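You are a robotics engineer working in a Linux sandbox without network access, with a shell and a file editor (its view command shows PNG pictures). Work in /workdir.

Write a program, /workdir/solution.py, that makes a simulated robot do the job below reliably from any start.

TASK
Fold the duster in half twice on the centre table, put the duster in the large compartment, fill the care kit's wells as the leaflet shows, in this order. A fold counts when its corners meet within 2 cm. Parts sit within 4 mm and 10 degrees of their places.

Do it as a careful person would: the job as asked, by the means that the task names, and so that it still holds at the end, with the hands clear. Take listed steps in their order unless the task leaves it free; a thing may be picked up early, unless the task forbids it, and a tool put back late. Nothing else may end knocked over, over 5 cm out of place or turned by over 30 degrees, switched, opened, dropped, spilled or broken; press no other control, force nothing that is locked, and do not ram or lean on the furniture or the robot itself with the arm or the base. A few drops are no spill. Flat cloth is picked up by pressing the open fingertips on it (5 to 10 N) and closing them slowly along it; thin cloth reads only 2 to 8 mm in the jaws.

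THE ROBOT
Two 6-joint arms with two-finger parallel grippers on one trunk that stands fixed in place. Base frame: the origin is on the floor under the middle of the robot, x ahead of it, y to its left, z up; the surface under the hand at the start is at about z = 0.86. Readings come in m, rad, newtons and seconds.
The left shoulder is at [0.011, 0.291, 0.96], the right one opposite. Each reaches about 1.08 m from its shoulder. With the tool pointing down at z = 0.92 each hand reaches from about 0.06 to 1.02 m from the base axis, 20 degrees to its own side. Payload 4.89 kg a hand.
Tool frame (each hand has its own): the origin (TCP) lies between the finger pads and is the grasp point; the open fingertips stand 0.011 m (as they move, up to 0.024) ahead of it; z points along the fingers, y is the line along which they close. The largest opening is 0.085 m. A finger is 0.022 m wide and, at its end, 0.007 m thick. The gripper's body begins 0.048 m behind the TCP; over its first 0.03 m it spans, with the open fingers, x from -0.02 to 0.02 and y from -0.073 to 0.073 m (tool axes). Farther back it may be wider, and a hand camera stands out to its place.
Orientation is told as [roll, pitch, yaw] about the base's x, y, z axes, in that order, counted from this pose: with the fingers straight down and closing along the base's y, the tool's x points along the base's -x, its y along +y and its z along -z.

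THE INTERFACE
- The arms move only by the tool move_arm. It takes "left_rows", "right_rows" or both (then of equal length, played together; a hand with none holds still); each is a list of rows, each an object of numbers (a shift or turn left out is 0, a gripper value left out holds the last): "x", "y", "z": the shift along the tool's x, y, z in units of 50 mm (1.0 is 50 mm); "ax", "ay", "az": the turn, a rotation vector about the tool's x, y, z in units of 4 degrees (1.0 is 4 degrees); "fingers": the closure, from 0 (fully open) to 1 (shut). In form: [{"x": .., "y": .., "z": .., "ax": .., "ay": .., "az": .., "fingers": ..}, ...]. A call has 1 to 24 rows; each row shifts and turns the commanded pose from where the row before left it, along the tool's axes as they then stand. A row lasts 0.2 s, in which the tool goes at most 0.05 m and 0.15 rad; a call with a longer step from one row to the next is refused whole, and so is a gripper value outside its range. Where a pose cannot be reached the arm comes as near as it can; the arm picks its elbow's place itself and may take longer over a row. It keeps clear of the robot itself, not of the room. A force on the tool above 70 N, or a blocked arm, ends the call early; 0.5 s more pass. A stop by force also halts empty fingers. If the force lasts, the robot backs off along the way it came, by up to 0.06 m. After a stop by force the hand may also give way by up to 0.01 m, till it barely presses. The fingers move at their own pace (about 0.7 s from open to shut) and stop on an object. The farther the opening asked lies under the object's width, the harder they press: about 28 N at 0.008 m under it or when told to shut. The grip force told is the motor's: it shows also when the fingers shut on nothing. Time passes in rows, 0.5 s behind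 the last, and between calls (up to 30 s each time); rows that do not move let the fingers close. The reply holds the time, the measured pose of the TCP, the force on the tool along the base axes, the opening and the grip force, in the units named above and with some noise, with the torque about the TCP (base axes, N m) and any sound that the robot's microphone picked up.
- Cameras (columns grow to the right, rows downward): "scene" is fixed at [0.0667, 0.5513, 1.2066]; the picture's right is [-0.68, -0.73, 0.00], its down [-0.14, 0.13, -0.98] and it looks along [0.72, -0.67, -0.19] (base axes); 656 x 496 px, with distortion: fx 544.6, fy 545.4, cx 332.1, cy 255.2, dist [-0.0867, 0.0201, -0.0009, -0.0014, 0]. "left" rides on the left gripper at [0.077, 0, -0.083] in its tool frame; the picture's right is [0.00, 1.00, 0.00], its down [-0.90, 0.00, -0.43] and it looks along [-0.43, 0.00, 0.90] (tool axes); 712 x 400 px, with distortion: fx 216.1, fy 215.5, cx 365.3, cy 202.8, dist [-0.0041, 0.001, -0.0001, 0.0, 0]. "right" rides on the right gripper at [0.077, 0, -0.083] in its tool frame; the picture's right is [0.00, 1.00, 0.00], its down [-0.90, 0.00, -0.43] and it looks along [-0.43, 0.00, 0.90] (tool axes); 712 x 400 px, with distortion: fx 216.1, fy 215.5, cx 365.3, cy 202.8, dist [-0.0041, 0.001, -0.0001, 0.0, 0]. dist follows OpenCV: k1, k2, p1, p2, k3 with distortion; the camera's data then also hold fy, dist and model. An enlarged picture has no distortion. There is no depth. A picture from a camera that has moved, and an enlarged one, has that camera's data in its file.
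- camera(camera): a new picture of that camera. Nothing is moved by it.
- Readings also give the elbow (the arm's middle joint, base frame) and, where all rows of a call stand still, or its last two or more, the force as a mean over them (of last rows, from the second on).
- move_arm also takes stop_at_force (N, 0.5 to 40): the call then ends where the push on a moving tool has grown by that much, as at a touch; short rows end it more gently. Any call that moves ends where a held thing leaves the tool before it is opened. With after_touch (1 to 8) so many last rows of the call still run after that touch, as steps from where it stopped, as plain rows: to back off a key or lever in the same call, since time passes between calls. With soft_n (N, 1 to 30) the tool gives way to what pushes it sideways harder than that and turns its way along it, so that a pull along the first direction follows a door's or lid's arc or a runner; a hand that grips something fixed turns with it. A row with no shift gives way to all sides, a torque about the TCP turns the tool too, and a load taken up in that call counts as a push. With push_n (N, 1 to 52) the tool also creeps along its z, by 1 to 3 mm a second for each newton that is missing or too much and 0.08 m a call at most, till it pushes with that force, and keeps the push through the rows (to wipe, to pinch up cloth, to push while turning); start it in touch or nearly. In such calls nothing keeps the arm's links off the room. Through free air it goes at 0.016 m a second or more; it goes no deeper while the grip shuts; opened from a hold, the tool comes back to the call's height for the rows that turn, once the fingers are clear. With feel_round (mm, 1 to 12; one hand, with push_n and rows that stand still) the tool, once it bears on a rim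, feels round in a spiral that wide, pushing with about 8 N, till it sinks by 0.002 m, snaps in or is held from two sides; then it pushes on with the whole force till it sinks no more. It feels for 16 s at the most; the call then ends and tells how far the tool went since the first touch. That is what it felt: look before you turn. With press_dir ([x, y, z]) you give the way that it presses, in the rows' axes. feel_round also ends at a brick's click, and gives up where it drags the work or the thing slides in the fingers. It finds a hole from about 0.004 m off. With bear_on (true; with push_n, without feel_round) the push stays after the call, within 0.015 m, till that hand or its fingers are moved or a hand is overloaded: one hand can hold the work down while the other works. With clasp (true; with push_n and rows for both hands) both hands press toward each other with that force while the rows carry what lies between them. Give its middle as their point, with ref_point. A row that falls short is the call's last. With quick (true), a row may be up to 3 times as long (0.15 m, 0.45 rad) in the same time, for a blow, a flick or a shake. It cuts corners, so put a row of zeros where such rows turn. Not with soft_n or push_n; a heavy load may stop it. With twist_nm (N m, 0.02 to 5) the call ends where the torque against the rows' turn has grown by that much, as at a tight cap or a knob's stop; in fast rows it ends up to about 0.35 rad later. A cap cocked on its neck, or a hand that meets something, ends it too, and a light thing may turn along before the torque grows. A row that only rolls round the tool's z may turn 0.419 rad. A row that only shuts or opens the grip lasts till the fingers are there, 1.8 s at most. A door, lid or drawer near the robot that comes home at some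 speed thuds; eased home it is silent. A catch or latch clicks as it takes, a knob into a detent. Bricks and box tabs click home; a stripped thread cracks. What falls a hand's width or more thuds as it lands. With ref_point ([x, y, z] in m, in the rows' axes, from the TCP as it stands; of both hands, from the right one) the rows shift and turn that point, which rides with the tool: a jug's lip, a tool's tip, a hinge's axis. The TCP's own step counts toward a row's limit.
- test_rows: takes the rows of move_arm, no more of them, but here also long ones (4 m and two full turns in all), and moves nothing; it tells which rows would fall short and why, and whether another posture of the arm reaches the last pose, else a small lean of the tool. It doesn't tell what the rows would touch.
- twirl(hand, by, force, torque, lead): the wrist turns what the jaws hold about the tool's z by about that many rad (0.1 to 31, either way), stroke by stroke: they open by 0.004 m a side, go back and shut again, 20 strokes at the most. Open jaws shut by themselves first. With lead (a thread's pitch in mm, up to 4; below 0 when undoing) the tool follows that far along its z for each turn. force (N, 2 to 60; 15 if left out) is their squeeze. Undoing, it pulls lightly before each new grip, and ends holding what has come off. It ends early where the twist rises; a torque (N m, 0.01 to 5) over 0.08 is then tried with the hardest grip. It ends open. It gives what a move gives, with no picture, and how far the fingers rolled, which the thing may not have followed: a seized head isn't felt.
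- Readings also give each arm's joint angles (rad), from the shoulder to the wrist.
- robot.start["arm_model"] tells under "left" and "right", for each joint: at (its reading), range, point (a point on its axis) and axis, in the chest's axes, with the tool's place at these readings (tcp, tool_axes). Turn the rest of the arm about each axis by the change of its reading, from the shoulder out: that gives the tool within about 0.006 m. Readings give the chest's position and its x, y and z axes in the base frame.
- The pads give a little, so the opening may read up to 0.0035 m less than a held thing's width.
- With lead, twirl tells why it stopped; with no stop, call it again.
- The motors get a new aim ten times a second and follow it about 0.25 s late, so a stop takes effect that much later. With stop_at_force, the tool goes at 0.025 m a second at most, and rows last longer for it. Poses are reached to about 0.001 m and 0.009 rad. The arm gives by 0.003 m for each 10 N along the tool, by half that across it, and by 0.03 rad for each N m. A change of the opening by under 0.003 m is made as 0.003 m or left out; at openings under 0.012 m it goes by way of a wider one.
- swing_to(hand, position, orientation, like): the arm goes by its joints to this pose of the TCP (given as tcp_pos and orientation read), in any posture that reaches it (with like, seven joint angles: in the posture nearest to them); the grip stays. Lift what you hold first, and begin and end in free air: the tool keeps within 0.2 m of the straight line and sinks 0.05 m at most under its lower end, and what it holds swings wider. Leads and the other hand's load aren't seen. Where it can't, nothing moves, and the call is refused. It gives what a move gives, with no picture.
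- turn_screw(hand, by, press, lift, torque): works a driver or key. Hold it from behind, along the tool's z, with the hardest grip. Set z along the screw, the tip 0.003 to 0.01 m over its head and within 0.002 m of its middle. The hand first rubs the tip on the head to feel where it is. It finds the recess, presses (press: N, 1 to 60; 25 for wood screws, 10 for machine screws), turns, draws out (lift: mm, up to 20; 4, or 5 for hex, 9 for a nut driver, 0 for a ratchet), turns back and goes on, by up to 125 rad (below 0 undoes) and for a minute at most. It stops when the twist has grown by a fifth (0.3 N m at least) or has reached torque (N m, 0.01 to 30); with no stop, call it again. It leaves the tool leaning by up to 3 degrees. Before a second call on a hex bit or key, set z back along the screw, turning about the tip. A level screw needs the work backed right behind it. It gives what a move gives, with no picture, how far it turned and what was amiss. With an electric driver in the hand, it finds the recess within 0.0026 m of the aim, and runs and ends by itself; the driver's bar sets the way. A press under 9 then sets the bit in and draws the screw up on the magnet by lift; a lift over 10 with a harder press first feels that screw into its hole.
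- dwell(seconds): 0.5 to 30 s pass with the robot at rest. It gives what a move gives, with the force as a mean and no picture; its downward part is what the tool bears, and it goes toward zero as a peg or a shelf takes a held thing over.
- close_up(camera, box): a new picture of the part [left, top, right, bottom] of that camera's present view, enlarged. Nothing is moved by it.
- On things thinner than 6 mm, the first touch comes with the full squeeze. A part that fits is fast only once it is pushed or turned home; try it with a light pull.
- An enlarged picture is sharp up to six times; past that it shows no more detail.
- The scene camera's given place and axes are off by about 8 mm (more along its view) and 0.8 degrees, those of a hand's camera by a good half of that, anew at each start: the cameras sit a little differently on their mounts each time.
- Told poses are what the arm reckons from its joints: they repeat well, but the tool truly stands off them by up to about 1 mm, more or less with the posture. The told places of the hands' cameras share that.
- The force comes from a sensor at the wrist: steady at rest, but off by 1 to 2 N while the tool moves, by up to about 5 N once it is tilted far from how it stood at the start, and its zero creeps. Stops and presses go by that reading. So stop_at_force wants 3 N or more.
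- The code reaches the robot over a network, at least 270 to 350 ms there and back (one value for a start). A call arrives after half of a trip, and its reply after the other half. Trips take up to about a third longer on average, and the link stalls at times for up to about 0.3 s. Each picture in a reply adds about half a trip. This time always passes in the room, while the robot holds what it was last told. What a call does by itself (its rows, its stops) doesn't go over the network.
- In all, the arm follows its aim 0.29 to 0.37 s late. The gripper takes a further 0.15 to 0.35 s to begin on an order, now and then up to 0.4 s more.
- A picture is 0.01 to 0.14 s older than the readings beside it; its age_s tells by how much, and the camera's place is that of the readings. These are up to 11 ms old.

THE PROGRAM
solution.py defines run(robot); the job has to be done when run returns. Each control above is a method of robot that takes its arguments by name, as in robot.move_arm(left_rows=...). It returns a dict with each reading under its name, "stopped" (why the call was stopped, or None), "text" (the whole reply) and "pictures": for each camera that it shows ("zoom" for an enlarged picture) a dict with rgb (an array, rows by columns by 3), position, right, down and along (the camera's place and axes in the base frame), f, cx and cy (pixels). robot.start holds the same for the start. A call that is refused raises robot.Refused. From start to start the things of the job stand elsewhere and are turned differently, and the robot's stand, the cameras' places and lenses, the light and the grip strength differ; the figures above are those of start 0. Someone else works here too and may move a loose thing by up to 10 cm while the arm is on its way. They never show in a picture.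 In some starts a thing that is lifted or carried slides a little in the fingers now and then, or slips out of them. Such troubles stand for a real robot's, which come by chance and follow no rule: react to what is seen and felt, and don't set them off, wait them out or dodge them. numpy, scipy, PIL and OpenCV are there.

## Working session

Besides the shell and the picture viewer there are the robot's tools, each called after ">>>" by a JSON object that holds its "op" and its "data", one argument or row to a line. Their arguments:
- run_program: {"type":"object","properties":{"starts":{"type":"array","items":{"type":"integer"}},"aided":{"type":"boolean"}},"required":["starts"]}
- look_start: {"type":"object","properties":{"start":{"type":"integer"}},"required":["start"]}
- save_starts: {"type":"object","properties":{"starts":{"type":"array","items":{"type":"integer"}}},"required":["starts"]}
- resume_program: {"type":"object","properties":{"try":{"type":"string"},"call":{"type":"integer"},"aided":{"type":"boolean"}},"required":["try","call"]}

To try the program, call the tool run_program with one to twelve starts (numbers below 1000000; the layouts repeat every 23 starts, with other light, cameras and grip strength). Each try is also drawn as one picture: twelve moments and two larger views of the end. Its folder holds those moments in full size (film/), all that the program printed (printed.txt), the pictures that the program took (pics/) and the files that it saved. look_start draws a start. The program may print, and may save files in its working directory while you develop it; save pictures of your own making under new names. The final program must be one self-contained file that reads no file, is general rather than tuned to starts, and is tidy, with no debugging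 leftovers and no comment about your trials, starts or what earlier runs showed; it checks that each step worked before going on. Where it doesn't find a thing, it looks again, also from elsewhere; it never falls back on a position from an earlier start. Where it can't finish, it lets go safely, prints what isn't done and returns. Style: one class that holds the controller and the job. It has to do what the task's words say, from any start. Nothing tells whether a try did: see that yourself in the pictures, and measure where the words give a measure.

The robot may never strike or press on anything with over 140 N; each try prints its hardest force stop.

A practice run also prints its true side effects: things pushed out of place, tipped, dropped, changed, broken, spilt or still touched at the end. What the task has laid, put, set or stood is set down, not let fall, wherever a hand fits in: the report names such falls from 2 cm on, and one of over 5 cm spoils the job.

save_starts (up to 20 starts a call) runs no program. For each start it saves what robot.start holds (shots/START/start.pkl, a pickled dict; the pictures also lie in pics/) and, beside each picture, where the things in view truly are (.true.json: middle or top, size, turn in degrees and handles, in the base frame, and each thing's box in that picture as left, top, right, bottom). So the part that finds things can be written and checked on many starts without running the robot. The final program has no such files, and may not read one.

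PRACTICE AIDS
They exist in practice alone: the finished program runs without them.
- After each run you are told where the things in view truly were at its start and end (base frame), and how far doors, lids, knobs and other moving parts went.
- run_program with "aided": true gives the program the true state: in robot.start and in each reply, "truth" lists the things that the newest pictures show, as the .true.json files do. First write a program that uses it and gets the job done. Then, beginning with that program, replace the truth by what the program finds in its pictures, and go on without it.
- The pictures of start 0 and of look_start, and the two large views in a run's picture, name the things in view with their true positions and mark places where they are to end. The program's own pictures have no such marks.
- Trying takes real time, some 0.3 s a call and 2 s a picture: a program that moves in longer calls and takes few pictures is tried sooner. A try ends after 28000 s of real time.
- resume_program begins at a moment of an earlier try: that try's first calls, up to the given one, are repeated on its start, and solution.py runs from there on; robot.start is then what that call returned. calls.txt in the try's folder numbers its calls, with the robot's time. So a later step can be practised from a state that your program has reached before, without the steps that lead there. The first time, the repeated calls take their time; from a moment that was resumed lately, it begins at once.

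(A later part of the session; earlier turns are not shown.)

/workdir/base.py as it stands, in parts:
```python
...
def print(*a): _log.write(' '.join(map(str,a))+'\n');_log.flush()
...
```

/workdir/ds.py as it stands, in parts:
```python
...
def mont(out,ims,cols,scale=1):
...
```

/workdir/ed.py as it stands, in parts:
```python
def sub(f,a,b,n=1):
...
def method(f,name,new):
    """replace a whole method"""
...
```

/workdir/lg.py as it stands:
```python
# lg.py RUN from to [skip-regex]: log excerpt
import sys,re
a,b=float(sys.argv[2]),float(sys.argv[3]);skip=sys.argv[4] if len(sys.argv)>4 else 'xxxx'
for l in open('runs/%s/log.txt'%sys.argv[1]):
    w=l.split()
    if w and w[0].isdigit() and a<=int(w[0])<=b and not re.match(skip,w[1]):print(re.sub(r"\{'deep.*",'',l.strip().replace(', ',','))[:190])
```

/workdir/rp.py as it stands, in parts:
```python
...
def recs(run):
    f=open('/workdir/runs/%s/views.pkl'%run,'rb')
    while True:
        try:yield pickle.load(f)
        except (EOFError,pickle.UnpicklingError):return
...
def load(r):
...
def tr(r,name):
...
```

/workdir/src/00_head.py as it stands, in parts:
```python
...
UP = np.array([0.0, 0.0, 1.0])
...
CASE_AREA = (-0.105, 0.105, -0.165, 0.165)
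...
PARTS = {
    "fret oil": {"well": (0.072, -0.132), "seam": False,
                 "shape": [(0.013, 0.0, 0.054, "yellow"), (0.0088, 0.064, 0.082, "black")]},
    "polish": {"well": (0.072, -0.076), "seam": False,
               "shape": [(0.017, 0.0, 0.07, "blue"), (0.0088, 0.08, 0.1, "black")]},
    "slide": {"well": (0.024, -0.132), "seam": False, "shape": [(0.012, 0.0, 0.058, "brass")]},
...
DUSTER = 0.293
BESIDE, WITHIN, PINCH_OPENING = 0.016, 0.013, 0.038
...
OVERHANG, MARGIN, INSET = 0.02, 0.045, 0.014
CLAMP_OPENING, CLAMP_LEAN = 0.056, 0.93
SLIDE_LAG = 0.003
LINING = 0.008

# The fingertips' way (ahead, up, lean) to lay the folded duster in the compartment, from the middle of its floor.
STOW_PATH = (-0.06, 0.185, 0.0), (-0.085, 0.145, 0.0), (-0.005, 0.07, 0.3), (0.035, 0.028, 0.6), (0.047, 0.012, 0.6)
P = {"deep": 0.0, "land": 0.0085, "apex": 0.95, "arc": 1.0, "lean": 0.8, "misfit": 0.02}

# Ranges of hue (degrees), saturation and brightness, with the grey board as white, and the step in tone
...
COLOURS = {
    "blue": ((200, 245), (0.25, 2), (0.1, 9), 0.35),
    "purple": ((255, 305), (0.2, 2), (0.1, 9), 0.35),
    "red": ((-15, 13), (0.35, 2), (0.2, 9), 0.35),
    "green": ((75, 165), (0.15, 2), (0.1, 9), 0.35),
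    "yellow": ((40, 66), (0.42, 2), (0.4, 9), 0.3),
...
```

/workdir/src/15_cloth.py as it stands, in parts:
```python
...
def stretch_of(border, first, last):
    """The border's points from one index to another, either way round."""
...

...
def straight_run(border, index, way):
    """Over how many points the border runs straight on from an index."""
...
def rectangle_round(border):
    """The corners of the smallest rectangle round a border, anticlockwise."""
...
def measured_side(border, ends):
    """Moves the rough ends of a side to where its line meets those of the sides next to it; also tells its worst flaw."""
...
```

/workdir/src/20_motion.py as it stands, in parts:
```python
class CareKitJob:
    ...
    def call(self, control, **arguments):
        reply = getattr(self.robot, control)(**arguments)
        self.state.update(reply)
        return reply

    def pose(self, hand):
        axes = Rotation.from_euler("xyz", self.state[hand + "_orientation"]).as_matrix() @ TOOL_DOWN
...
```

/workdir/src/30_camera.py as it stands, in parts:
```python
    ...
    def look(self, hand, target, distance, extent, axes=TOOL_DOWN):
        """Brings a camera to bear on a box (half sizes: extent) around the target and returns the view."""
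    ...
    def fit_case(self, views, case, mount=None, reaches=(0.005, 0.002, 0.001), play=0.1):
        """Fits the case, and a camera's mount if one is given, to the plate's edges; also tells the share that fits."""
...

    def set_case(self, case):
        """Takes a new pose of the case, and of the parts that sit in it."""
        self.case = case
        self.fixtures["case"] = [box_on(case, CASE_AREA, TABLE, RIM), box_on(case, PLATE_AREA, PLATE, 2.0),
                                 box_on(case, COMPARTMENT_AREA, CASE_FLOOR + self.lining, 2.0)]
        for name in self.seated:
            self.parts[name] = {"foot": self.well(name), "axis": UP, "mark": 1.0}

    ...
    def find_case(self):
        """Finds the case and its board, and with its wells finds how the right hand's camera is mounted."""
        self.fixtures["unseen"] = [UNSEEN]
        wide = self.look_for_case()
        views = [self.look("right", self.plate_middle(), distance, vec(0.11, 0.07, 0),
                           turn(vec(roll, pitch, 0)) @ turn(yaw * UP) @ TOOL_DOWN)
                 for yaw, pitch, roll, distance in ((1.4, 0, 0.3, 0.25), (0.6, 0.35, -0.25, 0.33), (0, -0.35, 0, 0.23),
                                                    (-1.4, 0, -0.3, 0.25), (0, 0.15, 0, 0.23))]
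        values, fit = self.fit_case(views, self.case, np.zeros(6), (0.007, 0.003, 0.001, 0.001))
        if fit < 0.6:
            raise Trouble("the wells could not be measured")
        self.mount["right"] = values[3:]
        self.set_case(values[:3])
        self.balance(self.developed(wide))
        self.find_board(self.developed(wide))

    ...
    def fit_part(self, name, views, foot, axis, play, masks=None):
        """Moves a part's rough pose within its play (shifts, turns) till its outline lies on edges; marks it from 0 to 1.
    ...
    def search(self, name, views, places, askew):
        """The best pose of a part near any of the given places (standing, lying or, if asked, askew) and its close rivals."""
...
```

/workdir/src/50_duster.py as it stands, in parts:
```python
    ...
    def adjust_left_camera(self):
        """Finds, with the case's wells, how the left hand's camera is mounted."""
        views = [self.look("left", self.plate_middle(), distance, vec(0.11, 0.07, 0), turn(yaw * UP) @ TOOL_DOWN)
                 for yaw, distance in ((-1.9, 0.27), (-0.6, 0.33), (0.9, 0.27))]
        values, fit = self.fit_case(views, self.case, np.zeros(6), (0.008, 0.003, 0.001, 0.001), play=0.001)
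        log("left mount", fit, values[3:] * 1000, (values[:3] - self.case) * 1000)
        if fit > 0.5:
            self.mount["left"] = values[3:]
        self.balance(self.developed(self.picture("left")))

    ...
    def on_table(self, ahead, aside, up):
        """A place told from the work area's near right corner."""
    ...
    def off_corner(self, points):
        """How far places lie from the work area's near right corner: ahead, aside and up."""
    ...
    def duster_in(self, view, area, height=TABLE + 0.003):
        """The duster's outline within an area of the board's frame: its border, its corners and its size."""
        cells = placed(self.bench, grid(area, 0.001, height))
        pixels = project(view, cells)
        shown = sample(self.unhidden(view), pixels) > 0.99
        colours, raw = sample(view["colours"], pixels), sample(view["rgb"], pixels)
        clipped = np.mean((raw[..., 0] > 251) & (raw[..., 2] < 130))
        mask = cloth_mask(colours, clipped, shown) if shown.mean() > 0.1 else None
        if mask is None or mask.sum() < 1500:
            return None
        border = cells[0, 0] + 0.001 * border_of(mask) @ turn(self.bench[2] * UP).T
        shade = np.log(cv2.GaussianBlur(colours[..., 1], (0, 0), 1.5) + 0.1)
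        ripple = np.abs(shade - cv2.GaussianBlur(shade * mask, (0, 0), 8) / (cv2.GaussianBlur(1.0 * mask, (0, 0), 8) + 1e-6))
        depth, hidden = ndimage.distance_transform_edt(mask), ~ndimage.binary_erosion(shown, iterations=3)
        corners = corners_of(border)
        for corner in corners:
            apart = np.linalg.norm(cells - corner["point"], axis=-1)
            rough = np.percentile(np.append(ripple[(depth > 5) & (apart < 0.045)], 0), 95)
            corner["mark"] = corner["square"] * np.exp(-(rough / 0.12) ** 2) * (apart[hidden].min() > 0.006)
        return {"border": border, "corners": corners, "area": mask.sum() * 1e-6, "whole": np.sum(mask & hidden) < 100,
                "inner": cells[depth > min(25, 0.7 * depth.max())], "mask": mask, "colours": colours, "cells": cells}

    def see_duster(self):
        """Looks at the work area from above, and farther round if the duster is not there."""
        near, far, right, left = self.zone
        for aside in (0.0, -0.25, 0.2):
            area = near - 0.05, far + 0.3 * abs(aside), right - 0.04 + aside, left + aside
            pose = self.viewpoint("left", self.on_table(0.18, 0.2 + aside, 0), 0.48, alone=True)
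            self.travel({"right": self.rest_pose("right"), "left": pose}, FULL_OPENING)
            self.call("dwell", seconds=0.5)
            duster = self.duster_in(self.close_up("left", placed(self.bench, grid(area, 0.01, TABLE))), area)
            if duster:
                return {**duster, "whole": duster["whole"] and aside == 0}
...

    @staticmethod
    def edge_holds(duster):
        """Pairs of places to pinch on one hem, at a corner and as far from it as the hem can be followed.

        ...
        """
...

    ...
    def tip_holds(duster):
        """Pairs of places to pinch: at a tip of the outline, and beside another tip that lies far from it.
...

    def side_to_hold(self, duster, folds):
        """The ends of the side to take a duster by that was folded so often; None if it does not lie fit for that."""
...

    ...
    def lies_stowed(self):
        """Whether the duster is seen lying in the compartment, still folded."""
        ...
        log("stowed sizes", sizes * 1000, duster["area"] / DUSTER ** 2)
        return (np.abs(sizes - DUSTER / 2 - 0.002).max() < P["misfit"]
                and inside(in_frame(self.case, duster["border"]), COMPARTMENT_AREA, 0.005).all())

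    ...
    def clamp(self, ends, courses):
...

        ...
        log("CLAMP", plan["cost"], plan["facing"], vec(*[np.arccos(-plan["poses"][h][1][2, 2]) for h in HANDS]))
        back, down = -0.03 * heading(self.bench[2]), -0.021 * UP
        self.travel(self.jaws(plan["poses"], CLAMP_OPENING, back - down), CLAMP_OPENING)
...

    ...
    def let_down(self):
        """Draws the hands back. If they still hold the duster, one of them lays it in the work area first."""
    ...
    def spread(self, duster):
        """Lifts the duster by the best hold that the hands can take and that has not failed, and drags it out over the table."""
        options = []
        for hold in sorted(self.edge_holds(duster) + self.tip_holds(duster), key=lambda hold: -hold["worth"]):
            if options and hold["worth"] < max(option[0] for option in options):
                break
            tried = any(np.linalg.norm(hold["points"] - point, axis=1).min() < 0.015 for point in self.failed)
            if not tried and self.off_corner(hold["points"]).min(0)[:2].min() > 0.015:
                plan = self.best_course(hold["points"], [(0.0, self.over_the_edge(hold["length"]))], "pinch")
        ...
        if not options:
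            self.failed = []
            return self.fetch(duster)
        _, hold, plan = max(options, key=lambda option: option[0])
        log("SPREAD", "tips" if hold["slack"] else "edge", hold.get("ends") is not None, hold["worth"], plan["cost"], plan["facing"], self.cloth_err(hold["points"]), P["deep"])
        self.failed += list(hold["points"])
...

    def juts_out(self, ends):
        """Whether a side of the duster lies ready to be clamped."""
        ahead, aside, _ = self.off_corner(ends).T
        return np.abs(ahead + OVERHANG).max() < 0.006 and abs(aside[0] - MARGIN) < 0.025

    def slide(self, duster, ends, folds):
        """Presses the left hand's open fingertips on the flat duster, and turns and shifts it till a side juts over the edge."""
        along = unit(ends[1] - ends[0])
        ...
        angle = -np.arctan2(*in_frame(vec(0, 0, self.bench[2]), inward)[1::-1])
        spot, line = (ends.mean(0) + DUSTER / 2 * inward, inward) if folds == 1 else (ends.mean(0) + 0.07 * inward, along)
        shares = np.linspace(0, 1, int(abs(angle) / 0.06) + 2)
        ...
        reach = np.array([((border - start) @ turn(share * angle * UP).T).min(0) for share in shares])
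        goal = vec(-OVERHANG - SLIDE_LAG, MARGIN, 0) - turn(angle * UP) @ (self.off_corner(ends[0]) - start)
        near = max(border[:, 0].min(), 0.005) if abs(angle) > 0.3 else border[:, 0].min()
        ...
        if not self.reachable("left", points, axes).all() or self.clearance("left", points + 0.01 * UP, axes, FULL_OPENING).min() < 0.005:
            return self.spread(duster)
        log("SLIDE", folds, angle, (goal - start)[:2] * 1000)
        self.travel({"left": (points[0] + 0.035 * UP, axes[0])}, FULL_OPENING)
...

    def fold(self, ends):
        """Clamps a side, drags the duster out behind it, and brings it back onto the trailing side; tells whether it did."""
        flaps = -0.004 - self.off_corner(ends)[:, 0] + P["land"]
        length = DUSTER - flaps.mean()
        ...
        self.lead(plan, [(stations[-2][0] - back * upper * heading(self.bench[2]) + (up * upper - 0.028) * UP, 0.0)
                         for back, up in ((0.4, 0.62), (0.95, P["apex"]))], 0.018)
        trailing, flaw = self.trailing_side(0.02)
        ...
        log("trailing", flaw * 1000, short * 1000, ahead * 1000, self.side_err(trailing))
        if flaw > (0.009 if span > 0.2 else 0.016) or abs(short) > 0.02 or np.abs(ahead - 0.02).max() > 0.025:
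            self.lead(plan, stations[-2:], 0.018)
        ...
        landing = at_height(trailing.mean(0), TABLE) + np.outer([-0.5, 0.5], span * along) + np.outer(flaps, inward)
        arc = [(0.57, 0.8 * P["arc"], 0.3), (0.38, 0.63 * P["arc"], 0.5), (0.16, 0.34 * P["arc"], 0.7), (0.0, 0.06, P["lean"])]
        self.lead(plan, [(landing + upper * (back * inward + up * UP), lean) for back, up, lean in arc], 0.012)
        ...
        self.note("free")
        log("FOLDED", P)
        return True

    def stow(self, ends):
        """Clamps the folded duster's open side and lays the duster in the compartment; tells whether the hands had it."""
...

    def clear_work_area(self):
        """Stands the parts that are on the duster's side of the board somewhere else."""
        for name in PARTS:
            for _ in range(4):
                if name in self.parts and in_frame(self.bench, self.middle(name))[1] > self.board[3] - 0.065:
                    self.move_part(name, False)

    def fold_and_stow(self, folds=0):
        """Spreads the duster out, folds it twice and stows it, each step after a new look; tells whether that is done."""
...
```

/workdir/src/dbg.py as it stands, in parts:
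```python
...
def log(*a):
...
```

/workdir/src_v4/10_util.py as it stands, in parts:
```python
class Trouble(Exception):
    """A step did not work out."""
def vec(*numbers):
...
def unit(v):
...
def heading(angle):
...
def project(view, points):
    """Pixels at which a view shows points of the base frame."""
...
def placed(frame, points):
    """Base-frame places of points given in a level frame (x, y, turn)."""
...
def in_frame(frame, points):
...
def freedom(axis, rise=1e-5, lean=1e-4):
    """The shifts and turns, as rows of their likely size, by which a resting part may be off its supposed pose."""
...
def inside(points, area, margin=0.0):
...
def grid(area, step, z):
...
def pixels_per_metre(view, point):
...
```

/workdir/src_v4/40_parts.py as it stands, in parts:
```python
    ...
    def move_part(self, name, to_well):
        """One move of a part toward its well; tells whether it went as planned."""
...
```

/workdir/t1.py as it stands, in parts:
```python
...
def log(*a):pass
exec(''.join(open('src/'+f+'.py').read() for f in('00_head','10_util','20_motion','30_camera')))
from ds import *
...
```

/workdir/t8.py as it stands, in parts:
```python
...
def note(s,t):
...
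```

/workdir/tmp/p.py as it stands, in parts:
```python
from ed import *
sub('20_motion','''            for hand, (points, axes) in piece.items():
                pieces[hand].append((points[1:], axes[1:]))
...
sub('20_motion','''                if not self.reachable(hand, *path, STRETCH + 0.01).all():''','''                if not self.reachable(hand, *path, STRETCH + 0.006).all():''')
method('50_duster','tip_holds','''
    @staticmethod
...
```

```bash
cd /workdir && cat > cq.py <<'EOF'
# cq.py RUN: corner mismatch (3D/xy, mm) after fold 1, fold 2, stow and at the end
import sys,glob,re,numpy as np
def C(l):return np.array(re.findall(r'\((-?\d+),(-?\d+),(-?\d+)\)',l)[:4],float)
def D(c):return np.linalg.norm(c[:,None]-c,axis=-1)
for d in sorted(glob.glob('runs/%s*'%sys.argv[1])):
    o=[];want=None;L=open(d+'/log.txt').readlines()
    for i,l in enumerate(L):
        w=l.split()
        if len(w)<2:continue
        if w[1]=='FOLDED':want=1
        if w[1]=='SEEN' and want:
            want=0;c=C(l);sz=re.findall(r'[\d.]+',L[i+1].split('sizes')[1]) if 'sizes' in L[i+1] else []
            if w[2]=='1':o.append('F1 %d/%d'%tuple(np.sort(D(x),1)[:,1].max() for x in(c,c[:,:2])))
            else:o.append('F2 %d/%d'%(D(c).max(),D(c[:,:2]).max()))
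            o[-1]+='(%s)'%','.join('%d'%float(x) for x in sz)
        if w[1] in('STOWED','END'):c=C(l);o.append('%s %d/%d z%d'%(w[1][0],D(c).max(),D(c[:,:2]).max(),np.ptp(c[:,2])))
        if w[1]=='stowed':o[-1]+='(%s)'%','.join('%d'%float(x) for x in re.findall(r'[\d.]+',l.split('sizes')[1])[:2])
    print(d[-3:].strip('t'),' '.join(o))
EOF
python3 cq.py 027
```

```text
46 F1 9/9(152,305) F2 9/8(152,159) S 9/8 z7(177,206) F1 9/2(151,302) F2 5/5(152,157) S 10/5 z9(194,233) F1 4/3(150,302) F2 13/8(154,156) S 14/7 z12
47 
48 F1 6/3(152,303) F2 11/6(152,157) S 11/8 z8(151,154) E 11/8 z8
50 F1 5/4(152,304) F2 13/5(153,155) S 10/7 z8(150,154) E 10/7 z8
55 F1 9/5(151,303) F2 7/5(153,157) S 8/6 z5(151,155) E 8/6 z5
56 F1 6/4(152,304) F2 8/5(151,156) S 9/6 z7(152,154) E 9/6 z7
57 F1 3/2(150,301) F2 9/4(151,162) S 12/9 z9(152,155) E 11/8 z9
59 F1 7/4(151,306) F2 11/6(153,156) S 10/5 z10(152,174)
60 F1 6/3(151,304) F2 9/5(152,157) S 10/7 z8(150,152) E 9/6 z8
65 F1 4/3(151,302) F2 10/6(153,157) S 13/9 z10(150,151) E 13/9 z10
66 F1 16/15(152,305) F2 26/25(153,159) S 20/20 z3(153,155)
68 F1 17/7(150,300) F2 18/6(151,156) S 20/9 z18(149,154) E 20/9 z18
```

```bash
cd /workdir && python3 lg.py 027_start68 280 560 'side|sizes|spot|SLIDE|CLAMP|STOW$|leans' | sed 's/| tips.* w / w /' | cut -c1-120; python3 sv.py 027_start68 360 520 4 .8
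```

```text
283 SEEN 0 0.93 0.89 (338,-22,20) (43,-28,10) (31,254,1) (308,234,18)  w [84.8,84.8] 0/0
306 SEEN 0 0.81 0.81 (294,250,1) (146,3,1) (-33,120,-56) (13,328,18)  w [84.8,84.8] 0/0
330 SEEN 0 0.67 0.68 (36,347,1) (250,143,1) (0,-16,1) (-31,67,-27)  w [84.8,84.8] 0/0
330 SPREAD edge True 0.383 1.494 (1,-1) c1:18 c0:19 span 261 0.0
345 pinched 0.61 (35,335,17) (252,144,17) (23,-15,1) (-29,85,-43)  w [2.0,1.5] 42/41
371 SEEN 0 0.98 0.96 (313,337,1) (319,53,1) (33,37,1) (21,328,12)  w [85.3,85.3] 0/0
386 SEEN 0 0.97 0.96 (276,332,1) (270,46,1) (-17,43,-8) (-17,334,12)  w [85.3,85.3] 0/0
395 under 0.96 (276,332,1) (270,46,1) (-16,45,14) (-8,325,29)  w [56.4,56.4] 0/0
398 clamped 0.98 (268,338,3) (267,46,1) (-20,46,16) (-21,334,20)  w [2.0,2.8] 41/8
412 out 0.93 (15,340,5) (18,45,9) (278,42,47) (282,334,47)  w [1.5,2.0] 41/5
415 apex 0.58 (15,340,5) (18,45,9) (162,46,137) (162,335,139)  w [1.5,2.0] 41/4
415 trailing 3.6 0.689 [12.9,12.1] true-seen [[[5,-1,9]],[[3,-1,5]]]
421 down 0.5 (14,339,3) (18,45,8) (19,46,25) (21,335,26)  w [1.5,2.0] 42/4
427 free 0.51 (13,340,4) (16,45,2) (12,44,4) (14,333,20)  w [13.6,14.0] 0/0
427 FOLDED 
433 SEEN 1 0.51 0.51 (13,340,4) (16,45,2) (12,44,4) (14,333,20)  w [85.3,85.3] 0/0
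455 SEEN 1 0.51 0.51 (-18,49,-3) (276,46,2) (277,42,4) (-14,49,15)  w [85.3,85.3] 0/0
464 under 0.51 (-15,49,15) (276,46,2) (277,42,4) (-7,53,28)  w [56.4,56.4] 0/0
467 clamped 0.51 (-20,52,17) (271,43,2) (272,39,4) (-20,52,18)  w [2.8,2.4] 26/41
481 out 0.47 (277,49,50) (20,41,3) (19,33,1) (278,48,50)  w [2.8,2.4] 26/41
484 apex 0.3 (162,50,140) (19,41,3) (18,33,1) (163,49,139)  w [2.8,2.4] 26/42
484 trailing 4.9 -0.515 [17.8,8.7] true-seen [[[1,8,3],[0,0,1]],[]]
490 down 0.26 (24,42,27) (19,40,3) (18,33,1) (24,41,28)  w [2.8,2.4] 26/41
495 free 0.26 (18,37,10) (19,39,3) (18,33,1) (22,37,19)  w [13.6,14.4] 0/0
495 FOLDED 
500 SEEN 2 0.26 0.26 (18,37,10) (19,39,3) (18,33,1) (22,37,19)  w [85.3,85.3] 0/0
515 SEEN 2 0.26 0.26 (-21,46,6) (-17,48,-3) (-18,42,-5) (-17,46,16)  w [85.3,85.3] 0/0
532 under 0.26 (-17,47,20) (-16,49,15) (-17,44,14) (-10,48,28)  w [56.0,56.4] 0/0
535 clamped 0.25 (-21,48,21) (-19,49,18) (-18,44,17) (-21,48,22)  w [4.1,4.1] 42/41
543 hang 0.05 (295,-230,223) (294,-229,220) (293,-234,219) (295,-230,222)  w [4.1,4.1] 41/41
548 down 0.24 (177,-234,51) (178,-233,48) (177,-237,46) (178,-235,51)  w [4.1,4.1] 41/42
554 STOWED 0.27 (161,-234,26) (160,-231,18) (158,-235,16) (167,-233,34)  w [14.0,14.0] 0/0
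```

View /workdir/v/a.png

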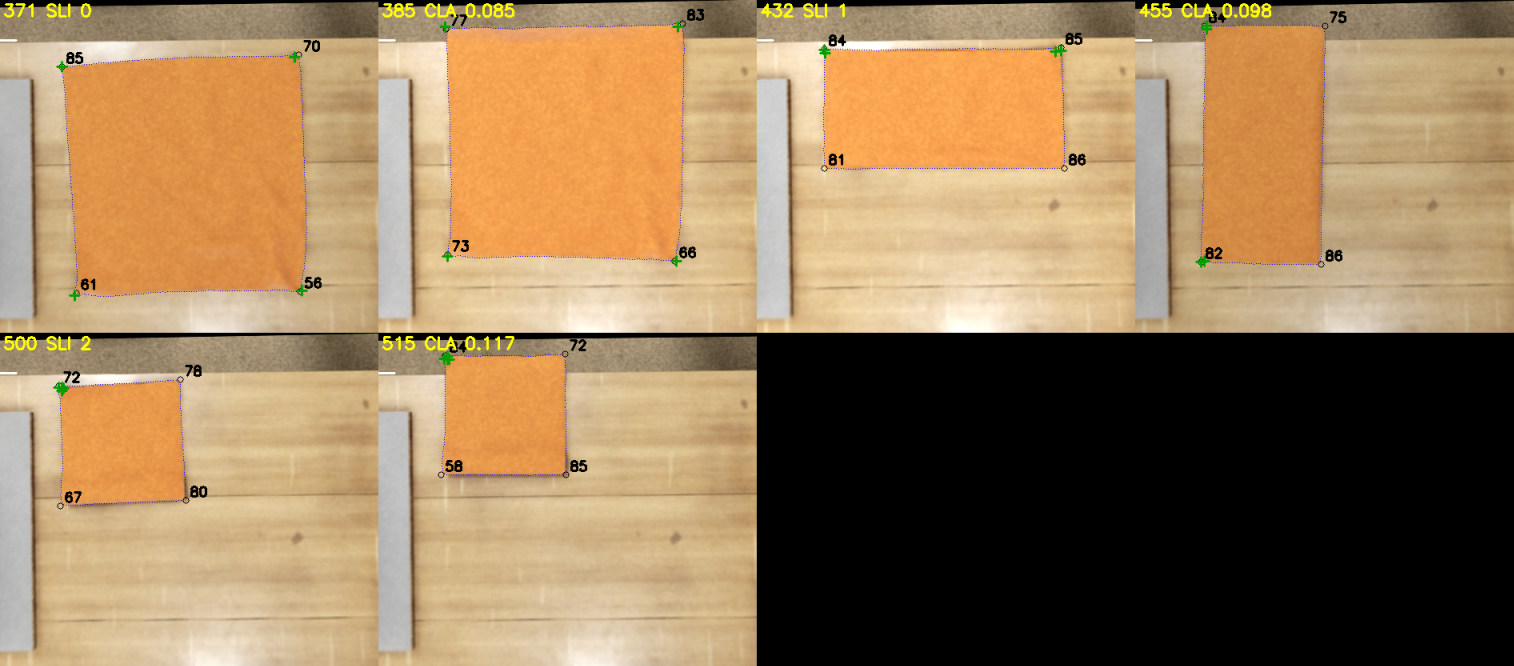

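```bash
cd /workdir && cat ed.py; cp -r src src_v5; cat > tmp/a.py <<'EOF'
from ed import *
sub('30_camera','''        values, fit = self.fit_case(views, self.case, np.zeros(6), (0.007, 0.003, 0.001, 0.001))
        if fit < 0.6:
            raise Trouble("the wells could not be measured")
        self.mount["right"] = values[3:]
        self.set_case(values[:3])
''','''        self.set_case(self.fit_mount("right", views + [wide], 0.1))
''')
sub('30_camera','''    def set_case(self, case):''','''    def fit_mount(self, hand, views, play):
        """Finds how a hand's camera is mounted from its views of the wells; returns the pose of the case that goes with it."""
        fits = [self.fit_case(views, self.case, np.zeros(6), (*np.geomspace(reach, 0.001, 6), 0.001), play) for reach in (0.008, 0.014, 0.02)]
        values, fit = max(fits, key=lambda fit: fit[1])
        log("mount", hand, vec(*[f[1] for f in fits]), values[3:] * 1000, values[:3] * 1000)
        if fit < 0.75:
            raise Trouble("the wells could not be measured")
        self.mount[hand] = values[3:]
        return values[:3]

    def set_case(self, case):''')
sub('50_duster','''        values, fit = self.fit_case(views, self.case, np.zeros(6), (0.008, 0.003, 0.001, 0.001), play=0.001)
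        log("left mount", fit, values[3:] * 1000, (values[:3] - self.case) * 1000)
        if fit > 0.5:
            self.mount["left"] = values[3:]
''','''        self.fit_mount("left", views, 0.001)
''')
sub('50_duster','''        clipped = np.mean(''','''        colours[inside(in_frame(self.case, cells), CASE_AREA, 0.012) & (colours[..., 0] - colours[..., 2] < 0.55)] = 1.0
        clipped = np.mean(''')
sub('50_duster','self.on_table(0.18, 0.2 + aside, 0), 0.48','self.on_table(0.15, 0.2 + aside, 0), 0.49')
method('50_duster','edge_holds','''    def edge_holds(self, duster):
        """Pairs of places to pinch on one hem, at a corner and as far from it as the hem can be followed.

        A tuck falls out where it hangs crosswise, so hems along which the duster is at its longest are worth most.
        """
        border, holds = duster["border"], []
        for corner, way in itertools.product(duster["corners"] if duster["area"] > 0.33 * DUSTER ** 2 else [], (-1, 1)):
            count, end = straight_run(border, corner["index"], way), None
            for other in duster["corners"]:
                steps = way * (other["index"] - corner["index"]) % len(border)
                apart = np.linalg.norm(other["point"] - corner["point"])
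                if other["mark"] > 0.3 and 0.9 * DUSTER < 0.001 * steps < 1.1 * DUSTER and 0.75 * DUSTER < apart < 1.06 * DUSTER:
                    count, end = steps, other
            if count > 115 and corner["mark"] > 0.1:
                hem = stretch_of(border, corner["index"], corner["index"] + way * count)
                along = unit(hem[-1] - hem[0])
                first = corner["point"] + BESIDE * corner["sides"][way] + WITHIN * corner["sides"][-way]
                last = (end["point"] + BESIDE * end["sides"][-way] + WITHIN * end["sides"][way] if end
                        else hem[-20 - count // 18] + WITHIN * way * np.cross(UP, along))
                extent = np.ptp(border @ along) + 0.02 * abs(along @ heading(self.bench[2]))
                worth = 0.001 * count * (corner["mark"] + (end["mark"] if end else 0.0)) ** 0.5 * np.clip(extent / DUSTER, 0.88, 1) ** 6
                holds.append({"points": np.array([first, last]), "slack": False, "length": DUSTER - WITHIN - 0.015, "worth": worth})
        return holds
''')
method('50_duster','side_to_hold','''    def flaw_allowed(self):
        """How far a side's corners may be from square; the longer the duster has been spread in vain, the farther."""
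        return 0.016 if self.folds else 0.0085 + 0.0003 * self.spreads

    def side_to_hold(self, duster):
        """The ends, from right to left, of the side to take the duster by; None if it does not lie fit for that.

        One layer wrinkles if it is turned far, so there it has to be the near side. Its far part need not be flat.
        """
        box = rectangle_round(duster["border"])
        sides = np.stack([box, np.roll(box, 1, 0)], 1)
        if self.folds:
            sizes = np.sort(np.linalg.norm(sides[:2, 1] - sides[:2, 0], axis=1))
            log("sizes", sizes * 1000)
            fit = np.abs(sizes - vec(DUSTER / 2, DUSTER / self.folds) - SPRING).max() < MISFIT
            length, play, least = DUSTER / 2 + SPRING, 0.014, -0.3
        else:
            fit, length, play, least = duster["area"] > 0.66 * DUSTER ** 2, DUSTER, 0.012, 0.93
        left = heading(self.bench[2] + np.pi / 2 - 0.3 * (self.folds == 1))
        for ends in sorted(sides, key=lambda ends: -unit(ends[1] - ends[0]) @ left):
            ends, flaw = measured_side(duster["border"], ends)
            side = ends[1] - ends[0]
            if fit and unit(side) @ left > least:
                log("side", self.folds, flaw * 1000, (length - np.linalg.norm(side)) * 1000, self.side_err(ends))
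                if flaw < self.flaw_allowed() and abs(np.linalg.norm(side) - length) < play:
                    return ends
        return None
''')
sub('50_duster','''(np.abs(sizes - DUSTER / 2 - 0.002).max() < P["misfit"]''','''(np.abs(sizes - DUSTER / 2 - SPRING).max() < MISFIT''')
sub('50_duster','''        """Lifts the duster by the best hold that the hands can take and that has not failed, and drags it out over the table."""
        options = []
        for hold in sorted(self.edge_holds(duster) + self.tip_holds(duster), key=lambda hold: -hold["worth"]):''',
'''        """Lifts the duster by the best hold that the hands can take and that has not failed, and drags it out over the table.

        Every so often its hems are passed over, as they may be creases that would stay in.
        """
        holds, options = self.tip_holds(duster) + (self.edge_holds(duster) if self.spreads % 7 else []), []
        self.spreads += 1
        for hold in sorted(holds, key=lambda hold: -hold["worth"]):''')
sub('50_duster','''hold.get("ends") is not None, hold["worth"], plan["cost"], plan["facing"], self.cloth_err(hold["points"]), P["deep"])''','''False, hold["worth"], plan["cost"], plan["facing"], self.cloth_err(hold["points"]), self.off_corner(hold["points"])[:, :2] * 1000)''')
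sub('50_duster','''    def juts_out(self, ends):
        """Whether a side of the duster lies ready to be clamped."""
        ahead, aside, _ = self.off_corner(ends).T
        return np.abs(ahead + OVERHANG).max() < 0.006 and abs(aside[0] - MARGIN) < 0.025

''','')
sub('50_duster','''    def slide(self, duster, ends, folds):
        """Presses the left hand's open fingertips on the flat duster, and turns and shifts it till a side juts over the edge."""''',
'''    def slide(self, duster, ends, ahead):
        """Presses the left hand's open fingertips on the flat duster, and turns and shifts a side to lie so far from the edge."""''')
sub('50_duster','''inward) if folds == 1 else''','''inward) if self.folds == 1 else''')
sub('50_duster','''vec(-OVERHANG - SLIDE_LAG, MARGIN, 0)''','''vec(ahead, MARGIN, 0)''')
sub('50_duster','''            return self.spread(duster)
        log("SLIDE", folds, angle''','''            raise Trouble("the hand cannot slide the duster from there")
        log("SLIDE", self.folds, angle''')
sub('50_duster','''    def fold(self, ends):''','''    def bring_over_edge(self, duster, ends):
        """Slides the duster till a side juts over the table's edge; returns that side's ends, or None if they are not there yet.

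        What juts out may droop and then seems shorter, so the slide has to start from a side that lies on the table.
        """
        if self.off_corner(ends)[:, 0].min() < -0.006:
            return self.slide(duster, ends, 0.025)
        self.slide(duster, ends, -OVERHANG - SLIDE_LAG)
        wanted = np.array([self.on_table(-OVERHANG, MARGIN + aside, 0.003) for aside in (0, np.linalg.norm(ends[1] - ends[0]))])
        seen, flaw = measured_side(self.see_duster()["border"], wanted)
        self.note("SLID")
        ahead, aside, _ = self.off_corner(seen).T
        log("juts", flaw * 1000, ahead * 1000, aside * 1000)
        if flaw > 0.02 or np.abs(seen - wanted).max() > 0.018 or ahead.min() > 0.007 - OVERHANG:
            return None
        return np.array([self.on_table(x, y, 0.003) for x, y in zip(np.minimum(ahead, 0.002 - OVERHANG), aside)])

    def fold(self, ends):''')
sub('50_duster','''+ P["land"]''','''+ LANDING''')
sub('50_duster','''(0.95, P["apex"])''','''(0.95, 0.95)''')
sub('50_duster','''if flaw > (0.009 if span > 0.2 else 0.016) or abs(short) > 0.02 or np.abs(ahead - 0.02).max() > 0.025:''',
'''if flaw > self.flaw_allowed() or abs(short) > 0.016 or np.abs(ahead - 0.018).max() > 0.023 or ahead.mean() > 0.028:''')
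sub('50_duster','''[(0.57, 0.8 * P["arc"], 0.3), (0.38, 0.63 * P["arc"], 0.5), (0.16, 0.34 * P["arc"], 0.7), (0.0, 0.06, P["lean"])]''','''[(0.57, 0.8, 0.3), (0.38, 0.63, 0.5), (0.16, 0.34, 0.7), (0.0, 0.06, 0.8)]''')
sub('50_duster','''log("FOLDED", P)''','''log("FOLDED")''')
sub('50_duster','''-0.021 * UP''','''-0.026 * UP''')
method('50_duster','clear_work_area','''    def clear_work_area(self):
        """Stands the parts that are on the duster's side of the board, or in the case, somewhere else."""
        for name in list(PARTS) * 5:
            if name in self.parts and name not in self.seated:
                middle = self.middle(name)
                if in_frame(self.bench, middle)[1] > self.board[3] - 0.065 or inside(in_frame(self.case, middle), CASE_AREA):
                    self.move_part(name, False)
''')
method('50_duster','fold_and_stow','''    def fold_and_stow(self):
        """Spreads the duster out, folds it twice and stows it, each step after a new look. What goes wrong is begun anew."""
        tries = 0
        for _ in range(70):
            try:
                duster = self.see_duster()
                self.note("SEEN %d %.2f" % (self.folds, duster["area"] / DUSTER ** 2))
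                ends = self.side_to_hold(duster) if duster["whole"] and tries < 4 else None
                tries += 1
                if ends is None:
                    self.folds = tries = 0
                    (self.spread if duster["whole"] else self.fetch)(duster)
                    continue
                ends = self.bring_over_edge(duster, ends)
                if ends is not None and self.folds < 2 and self.fold(ends):
                    self.folds += 1
                    self.spreads = tries = 0
                elif ends is not None and self.folds == 2 and self.stow(ends):
                    if self.lies_stowed():
                        return
                    self.folds = 0
            except Trouble as trouble:
                log("TROUBLE", trouble)
                self.let_down()
        raise Trouble("the duster would not lie right")
''')
sub('00_head','''P = {"deep": 0.0, "land": 0.0085, "apex": 0.95, "arc": 1.0, "lean": 0.8, "misfit": 0.02}
''','')
sub('00_head','''CLAMP_OPENING, CLAMP_LEAN = 0.056, 0.93
SLIDE_LAG = 0.003
LINING = 0.008
''','''CLAMP_OPENING, CLAMP_LEAN = 0.062, 0.93

# How far cloth lags behind sliding fingers, how much farther than it jutted out a hem lands, what a crease adds
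# to a folded duster's size, by how much that size may be off, and its thickness.
SLIDE_LAG, LANDING, SPRING, MISFIT, LINING = 0.003, 0.0085, 0.006, 0.015, 0.008
''')
sub('20_motion','''        self.failed = []
''','''        self.folds = 0
        self.spreads = 0
        self.failed = []
''')
sub('20_motion','''        reply = getattr(self.robot, control)(**arguments)
''','''        try:
            reply = getattr(self.robot, control)(**arguments)
        except self.robot.Refused as refusal:
            raise Trouble(f"a call was refused: {refusal}") from refusal
''')
EOF
PYTHONPATH=.:$PYTHONPATH python3 tmp/a.py; python3 t12.py; grep -n 'P\[' src/[0-8]*.py
```

```text
def sub(f,a,b,n=1):
    f='/workdir/src/'+f+'.py';s=open(f).read();assert a in s,(f,a[:70]);open(f,'w').write(s.replace(a,b,n))
def method(f,name,new):
    """replace a whole method"""
    import re
    f='/workdir/src/'+f+'.py';s=open(f).read();m=re.search(r'(    @staticmethod\n)?    def '+name+r'\(.*?(?=\n    (def |@static|# ----)|\Z)',s,re.S);assert m,name
    open(f,'w').write(s[:m.start()]+new.strip('\n')+'\n'+s[m.end():] if new.strip() else s[:m.start()]+s[m.end()+1:])
46 [1.46 1.06 0.55] [1. 1. 1.] [1. 1. 1.]
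46 [1.38 0.99 0.51] [1. 1. 1.] [1. 1. 1.]
48 [1.32 0.91 0.46] [1. 1. 1.] [1. 1. 1.]
50 [1.34 0.92 0.46] [1. 1. 1.] [1. 1. 1.]
55 [1.36 0.93 0.47] [1. 1. 1.] [1. 1. 1.]
56 [1.24 0.88 0.44] [1. 1. 1.] [1. 1. 1.]
57 [1.49 1.05 0.53] [1. 1. 1.] [1. 1. 1.]
59 [1.38 0.97 0.5 ] [1. 1. 1.] [1. 1. 1.]
60 [1.1  0.68 0.32] [1. 1. 1.] [1. 1. 1.]
65 [1.2  0.69 0.31] [1. 1. 1.] [1. 1. 1.]
66 [1.36 0.99 0.51] [1. 1. 1.] [1. 1. 1.]
68 [1.31 0.87 0.43] [1. 1. 1.] [1. 1. 1.]
```

View /workdir/v/a.png

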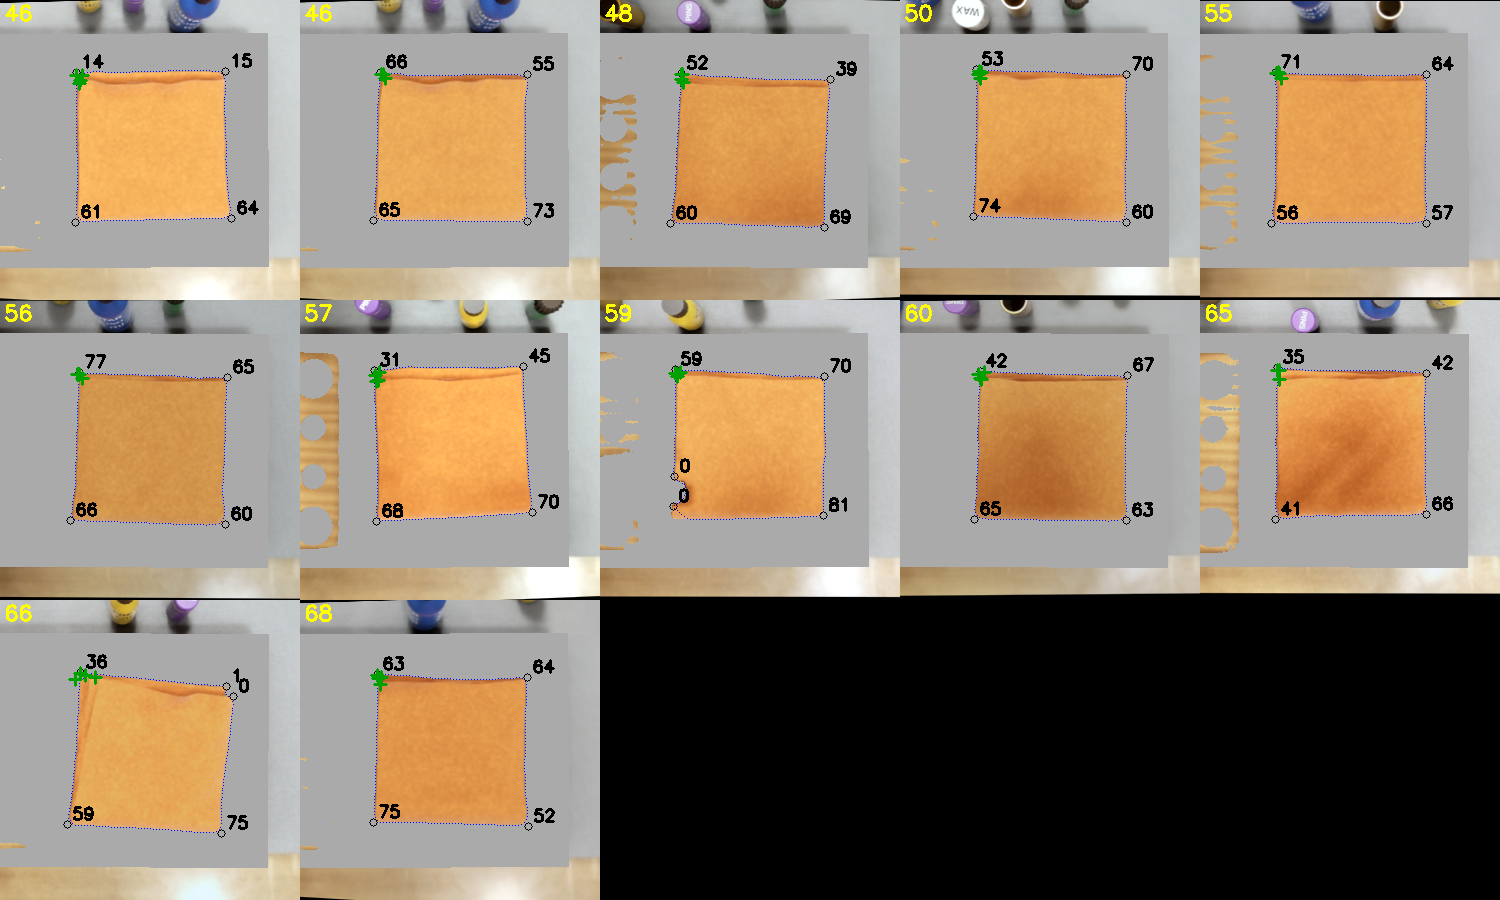

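```bash
cd /workdir && python3 lg.py 027_start50 1033 1140 'sits|spot|sight' | cut -c1-130; grep -n 'lube' runs/027_start50/log.txt | head -4 | cut -c1-130; cat > t18.py <<'EOF'
from rp import *
R=[r for r in recs('027_start50') if 1025<r['t']<1080]
r=R[0];j,v=load(r)
for n,p in j.parts.items():
    if n not in j.seated:print(n,np.round(in_frame(j.bench,p['foot']),3),np.round(p['axis'],2),round(p['mark'],2))
print(np.round(j.board,3),np.round(j.zone,3),tr(R[1],'lube stick'))
mont('a',[load(r)[1]['rgb'] for r in R[1:2]],1,1)
EOF
python3 t18.py
```

```text
1033 TROUBLE no way to move the lube stick
1064 search pin tube 5 [0.0,0.721] err [-0.2,-0.1,0.2] tilt 0/1
1064 search pick tin 5 [0.0,0.907] err [0.1,-1.1,0.1] tilt 0/4
1064 search lube stick 5 [0.0,0.458] err [-0.3,-0.4,1.1] tilt 0/1
1064 search wax pot 5 [0.0,0.723] err [-0.5,-0.1,1.4] tilt 0/1
1082 search lube stick 8 [0.0,0.456,0.329] err [-0.3,-0.4,1.3] tilt 0/1
1103 search lube stick 12 [0.0]
1126 inspected lube stick 0.456 0.548 err [0.2,0.2,-0.7] tilt 0/1
9:  78 search lube stick 3 [0.0, 0.351, 0.348, 0.327] err [78.3, 29.0, -3.7] tilt 0/92
11: 101 search lube stick 6 [0.0, 0.55, 0.427, 0.402] err [59.3, 107.3, 6.1] tilt 0/26
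12: 119 inspected lube stick 0.55 0.483 err [77.9, 120.5, -8.1] tilt 0/84
13: 138 inspected lube stick 0.427 0.429 err [77.8, 31.8, -7.6] tilt 0/94
pin tube [-0.195  0.079  0.86 ] [-0.  0.  1.] 0.68
pick tin [-0.176 -0.212  0.87 ] [-0.  0.  1.] 0.89
lube stick [-0.114  0.129  0.873] [-0.03 -0.99  0.12] 0.49
wax pot [-0.136 -0.017  0.87 ] [ 0. -0.  1.] 0.82
brush [ 0.025 -0.076  0.875] [0. 0. 1.] 1.0
[-0.182  0.114 -0.222  0.222] [-0.225  0.204  0.222  0.696] {'name': 'lube stick', 'centre': [0.586, -0.137, 0.883], 'size': [0.018, 0.018, 0.046], 'yaw': -4.0, 'tilt': 0, 'foot_top_z': [0.86, 0.906]}
```

```bash
cd /workdir && cat > t18.py <<'EOF'
from rp import *
run=sys.argv[1];name=sys.argv[2]
R=[r for r in recs(run) if float(sys.argv[3])<r['t']<float(sys.argv[4]) and r['by'][1]=='survey']
ims=[]
T=next(tr(r,name) for r in R if tr(r,name))
for r in R:
    j,v=load(r);c=vec(*T['centre']);q=project(v,c).astype(int);s=int(.06*pixels_per_metre(v,c))
    im=cv2.copyMakeBorder(v['rgb'],400,400,400,400,0);q=np.clip(q,-200,900)+400
    ims.append(cv2.resize(im[q[1]-s:q[1]+s,q[0]-s:q[0]+s],(240,240)))
    p=j.fit_part(name,[v],c-UP*j.length(name)/2,UP,freedom(UP));print(round(p['mark'],2),round(p['visible'],2),end=' | ')
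mont('a',ims,6,1)
EOF
python3 t18.py 027_start50 'lube stick' 60 110
```

```text
0.57 1.0 | 0.44 1.0 | 0.0 0.23 | 0.0 0.0 | 0.0 0.0 | 0.0 0.0 | 
```

View /workdir/v/a.png

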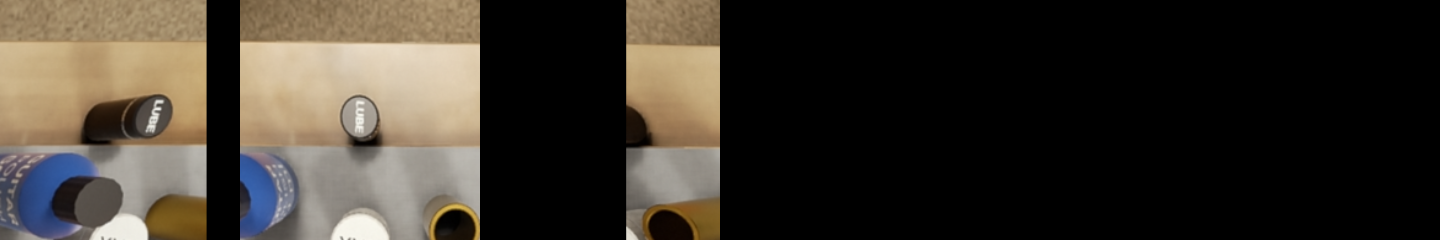

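```bash
cd /workdir && cat > t19.py <<'EOF'
# first surveys of all recorded runs -> tmp/surveys.pkl
from rp import *
import os
out=[]
for d in sorted(glob.glob('runs/0[12]*')):
    if not os.path.exists(d+'/views.pkl'):continue
    R=[]
    for r in recs(d[5:]):
        if r['by'][1]=='survey':
            R.append(r)
            if len(R)==3:break
        if r['t']>140:break
    if len(R)==3 and not R[0]['job']['parts'] and R[0]['truth'] and d!='runs/027_start66':out.append((d[5:],R))
seen={}
for d,R in out:seen[d.split('start')[1]]=(d,R)
pickle.dump(list(seen.values()),open('tmp/surveys.pkl','wb'));print([d for d,_ in seen.values()])
for d,R in seen.values():
    T=next((tr(r,'lube stick') for r in R if tr(r,'lube stick')),None)
    if T is None:print(d,'no truth');continue
    px=[]
    for r in R:
        j,v=load(r);c=vec(*T['centre']);q=project(v,c)
        if 5<q[0]<v['rgb'].shape[1]-5 and 5<q[1]<v['rgb'].shape[0]-5:
            q=q.astype(int);px.append(np.round(np.median(v['colours'][q[1]-3:q[1]+4,q[0]-3:q[0]+4],(0,1))*100).astype(int).tolist())
    print(d[-7:],T['tilt'],str(px).replace(', ',','),end=' ; ')
EOF
python3 t19.py
```

```text
['015_start0', '014_start1', '013_start13', '014_start14', '014_start2', '014_start22', '014_start6', '013_start9', '015_start16', '015_start10', '015_start11', '015_start17', '015_start18', '015_start19', '015_start21', '015_start3', '015_start4', '015_start5', '015_start7', '027_start46', '027_start47', '027_start48', '027_start50', '027_start55', '027_start56', '027_start57', '027_start59', '027_start60', '027_start65', '027_start68']
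_start0 90 [[65,63,61],[75,73,71]] ; _start1 90 [[65,62,61],[19,17,17]] ; start13 90 [[38,35,33],[89,87,86]] ; start14 0 [[23,22,21],[48,46,45]] ; _start2 0 [[21,16,12],[93,94,91],[17,15,14]] ; start22 90 [[79,77,76],[51,49,48]] ; _start6 0 [[40,31,29],[33,26,22]] ; _start9 90 [[53,50,50],[56,53,52]] ; start16 0 [[25,19,16],[89,87,85]] ; start10 0 [[77,76,74],[37,34,32]] ; start11 0 [[36,34,31],[9,8,6]] ; start17 0 [[27,28,26],[47,46,45]] ; start18 0 [[15,15,15],[33,32,33]] ; start19 0 [[134,135,132],[30,23,16]] ; start21 0 [[61,59,58],[27,26,27]] ; _start3 0 [[34,26,20],[12,10,10]] ; _start4 0 [[25,15,8],[110,113,114]] ; _start5 0 [[37,35,33],[12,9,9]] ; _start7 0 [[37,36,35],[15,15,15]] ; start46 90 [[46,44,43],[93,92,91]] ; start47 90 [[43,40,38],[25,23,21]] ; start48 0 [[80,79,77],[15,13,11]] ; start50 0 [[25,17,11],[135,140,141]] ; start55 90 [[84,82,82],[44,42,41]] ; start56 0 [[66,65,63],[30,28,27]] ; start57 0 [[23,23,22],[6,5,5]] ; start59 90 [[38,34,33],[91,90,88]] ; start60 0 [[29,27,25],[64,61,58]] ; start65 0 [[116,118,118],[21,16,11]] ; start68 90 [[62,61,61],[46,44,44]] ; 
```

```bash
cd /workdir && cat > t20.py <<'EOF'
# replay of the first three survey views: marks of the true and the best false candidates
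from rp import *
from multiprocessing import Pool
def one(a):
    d,R=a;j,_=load(R[0]);views=[load(r)[1] for r in R];T={}
    for r in R:
        for n in PARTS:
            if tr(r,n):T[n]=vec(*tr(r,n)['centre'])
    near,_,right,left=j.board;x=near+.05;ys=(right+.03,left);o={}
    places=placed(j.bench,grid((near-.06,x+.13,min(ys)-.18,max(ys)+.16),.004,0).reshape(-1,3))
    for n in sorted(PARTS,key=lambda name:list(COLOURS).index(PARTS[name]["shape"][0][3])):
        found=[];f=j.best_fits
        def g(*a):
            for p in f(*a):found.append(p);yield p
        j.best_fits=g;rv=j.search(n,views,places,False);del j.best_fits
        if rv:j.parts[n]=rv[0]
        if n in T:
            e=[np.linalg.norm(p['foot']+p['axis']*j.length(n)/2-T[n]) for p in found]
            o[n]=(max([p['mark'] for p,x in zip(found,e) if x<.006]+[0]),max([p['mark'] for p,x in zip(found,e) if x>.02]+[0]))
    return d,o
with Pool(8) as P:res=P.map(one,pickle.load(open('tmp/surveys.pkl','rb')))
for n in PARTS:
    A=np.array([o[n] for d,o in res if n in o]);print('%-10s true min/10%%/med %.2f %.2f %.2f false max %.2f'%(n,A[:,0].min(),np.percentile(A[:,0],10),np.median(A[:,0]),A[:,1].max()),' '.join('%s:%d/%d'%(d[9:],o[n][0]*100,o[n][1]*100) for d,o in res if n in o and (o[n][0]-o[n][1]<.2 or o[n][0]<.45)))
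EOF
nproc; time OMP_NUM_THREADS=1 python3 t20.py
```

```text
2
fret oil   true min/10%/med 0.47 0.58 0.67 false max 0.42 1:53/34 47:53/38
polish     true min/10%/med 0.00 0.58 0.71 false max 0.45 13:0/44
slide      true min/10%/med 0.41 0.49 0.59 false max 0.49 1:41/22 9:56/41 16:47/29 10:53/41 11:41/24 55:54/41
brush      true min/10%/med 0.52 0.56 0.60 false max 0.65 14:51/38 22:76/64 65:61/42
lube stick true min/10%/med 0.00 0.47 0.61 false max 0.67 0:56/66 2:64/47 19:46/40 3:0/43 4:52/47 46:61/51 47:49/43 48:66/48 50:0/34 65:47/57
pin tube   true min/10%/med 0.42 0.64 0.71 false max 0.49 16:41/20
wax pot    true min/10%/med 0.66 0.72 0.81 false max 0.61 
pick tin   true min/10%/med 0.60 0.76 0.82 false max 0.00 
real	2m11.784s
user	3m55.103s
sys	0m11.509s
```

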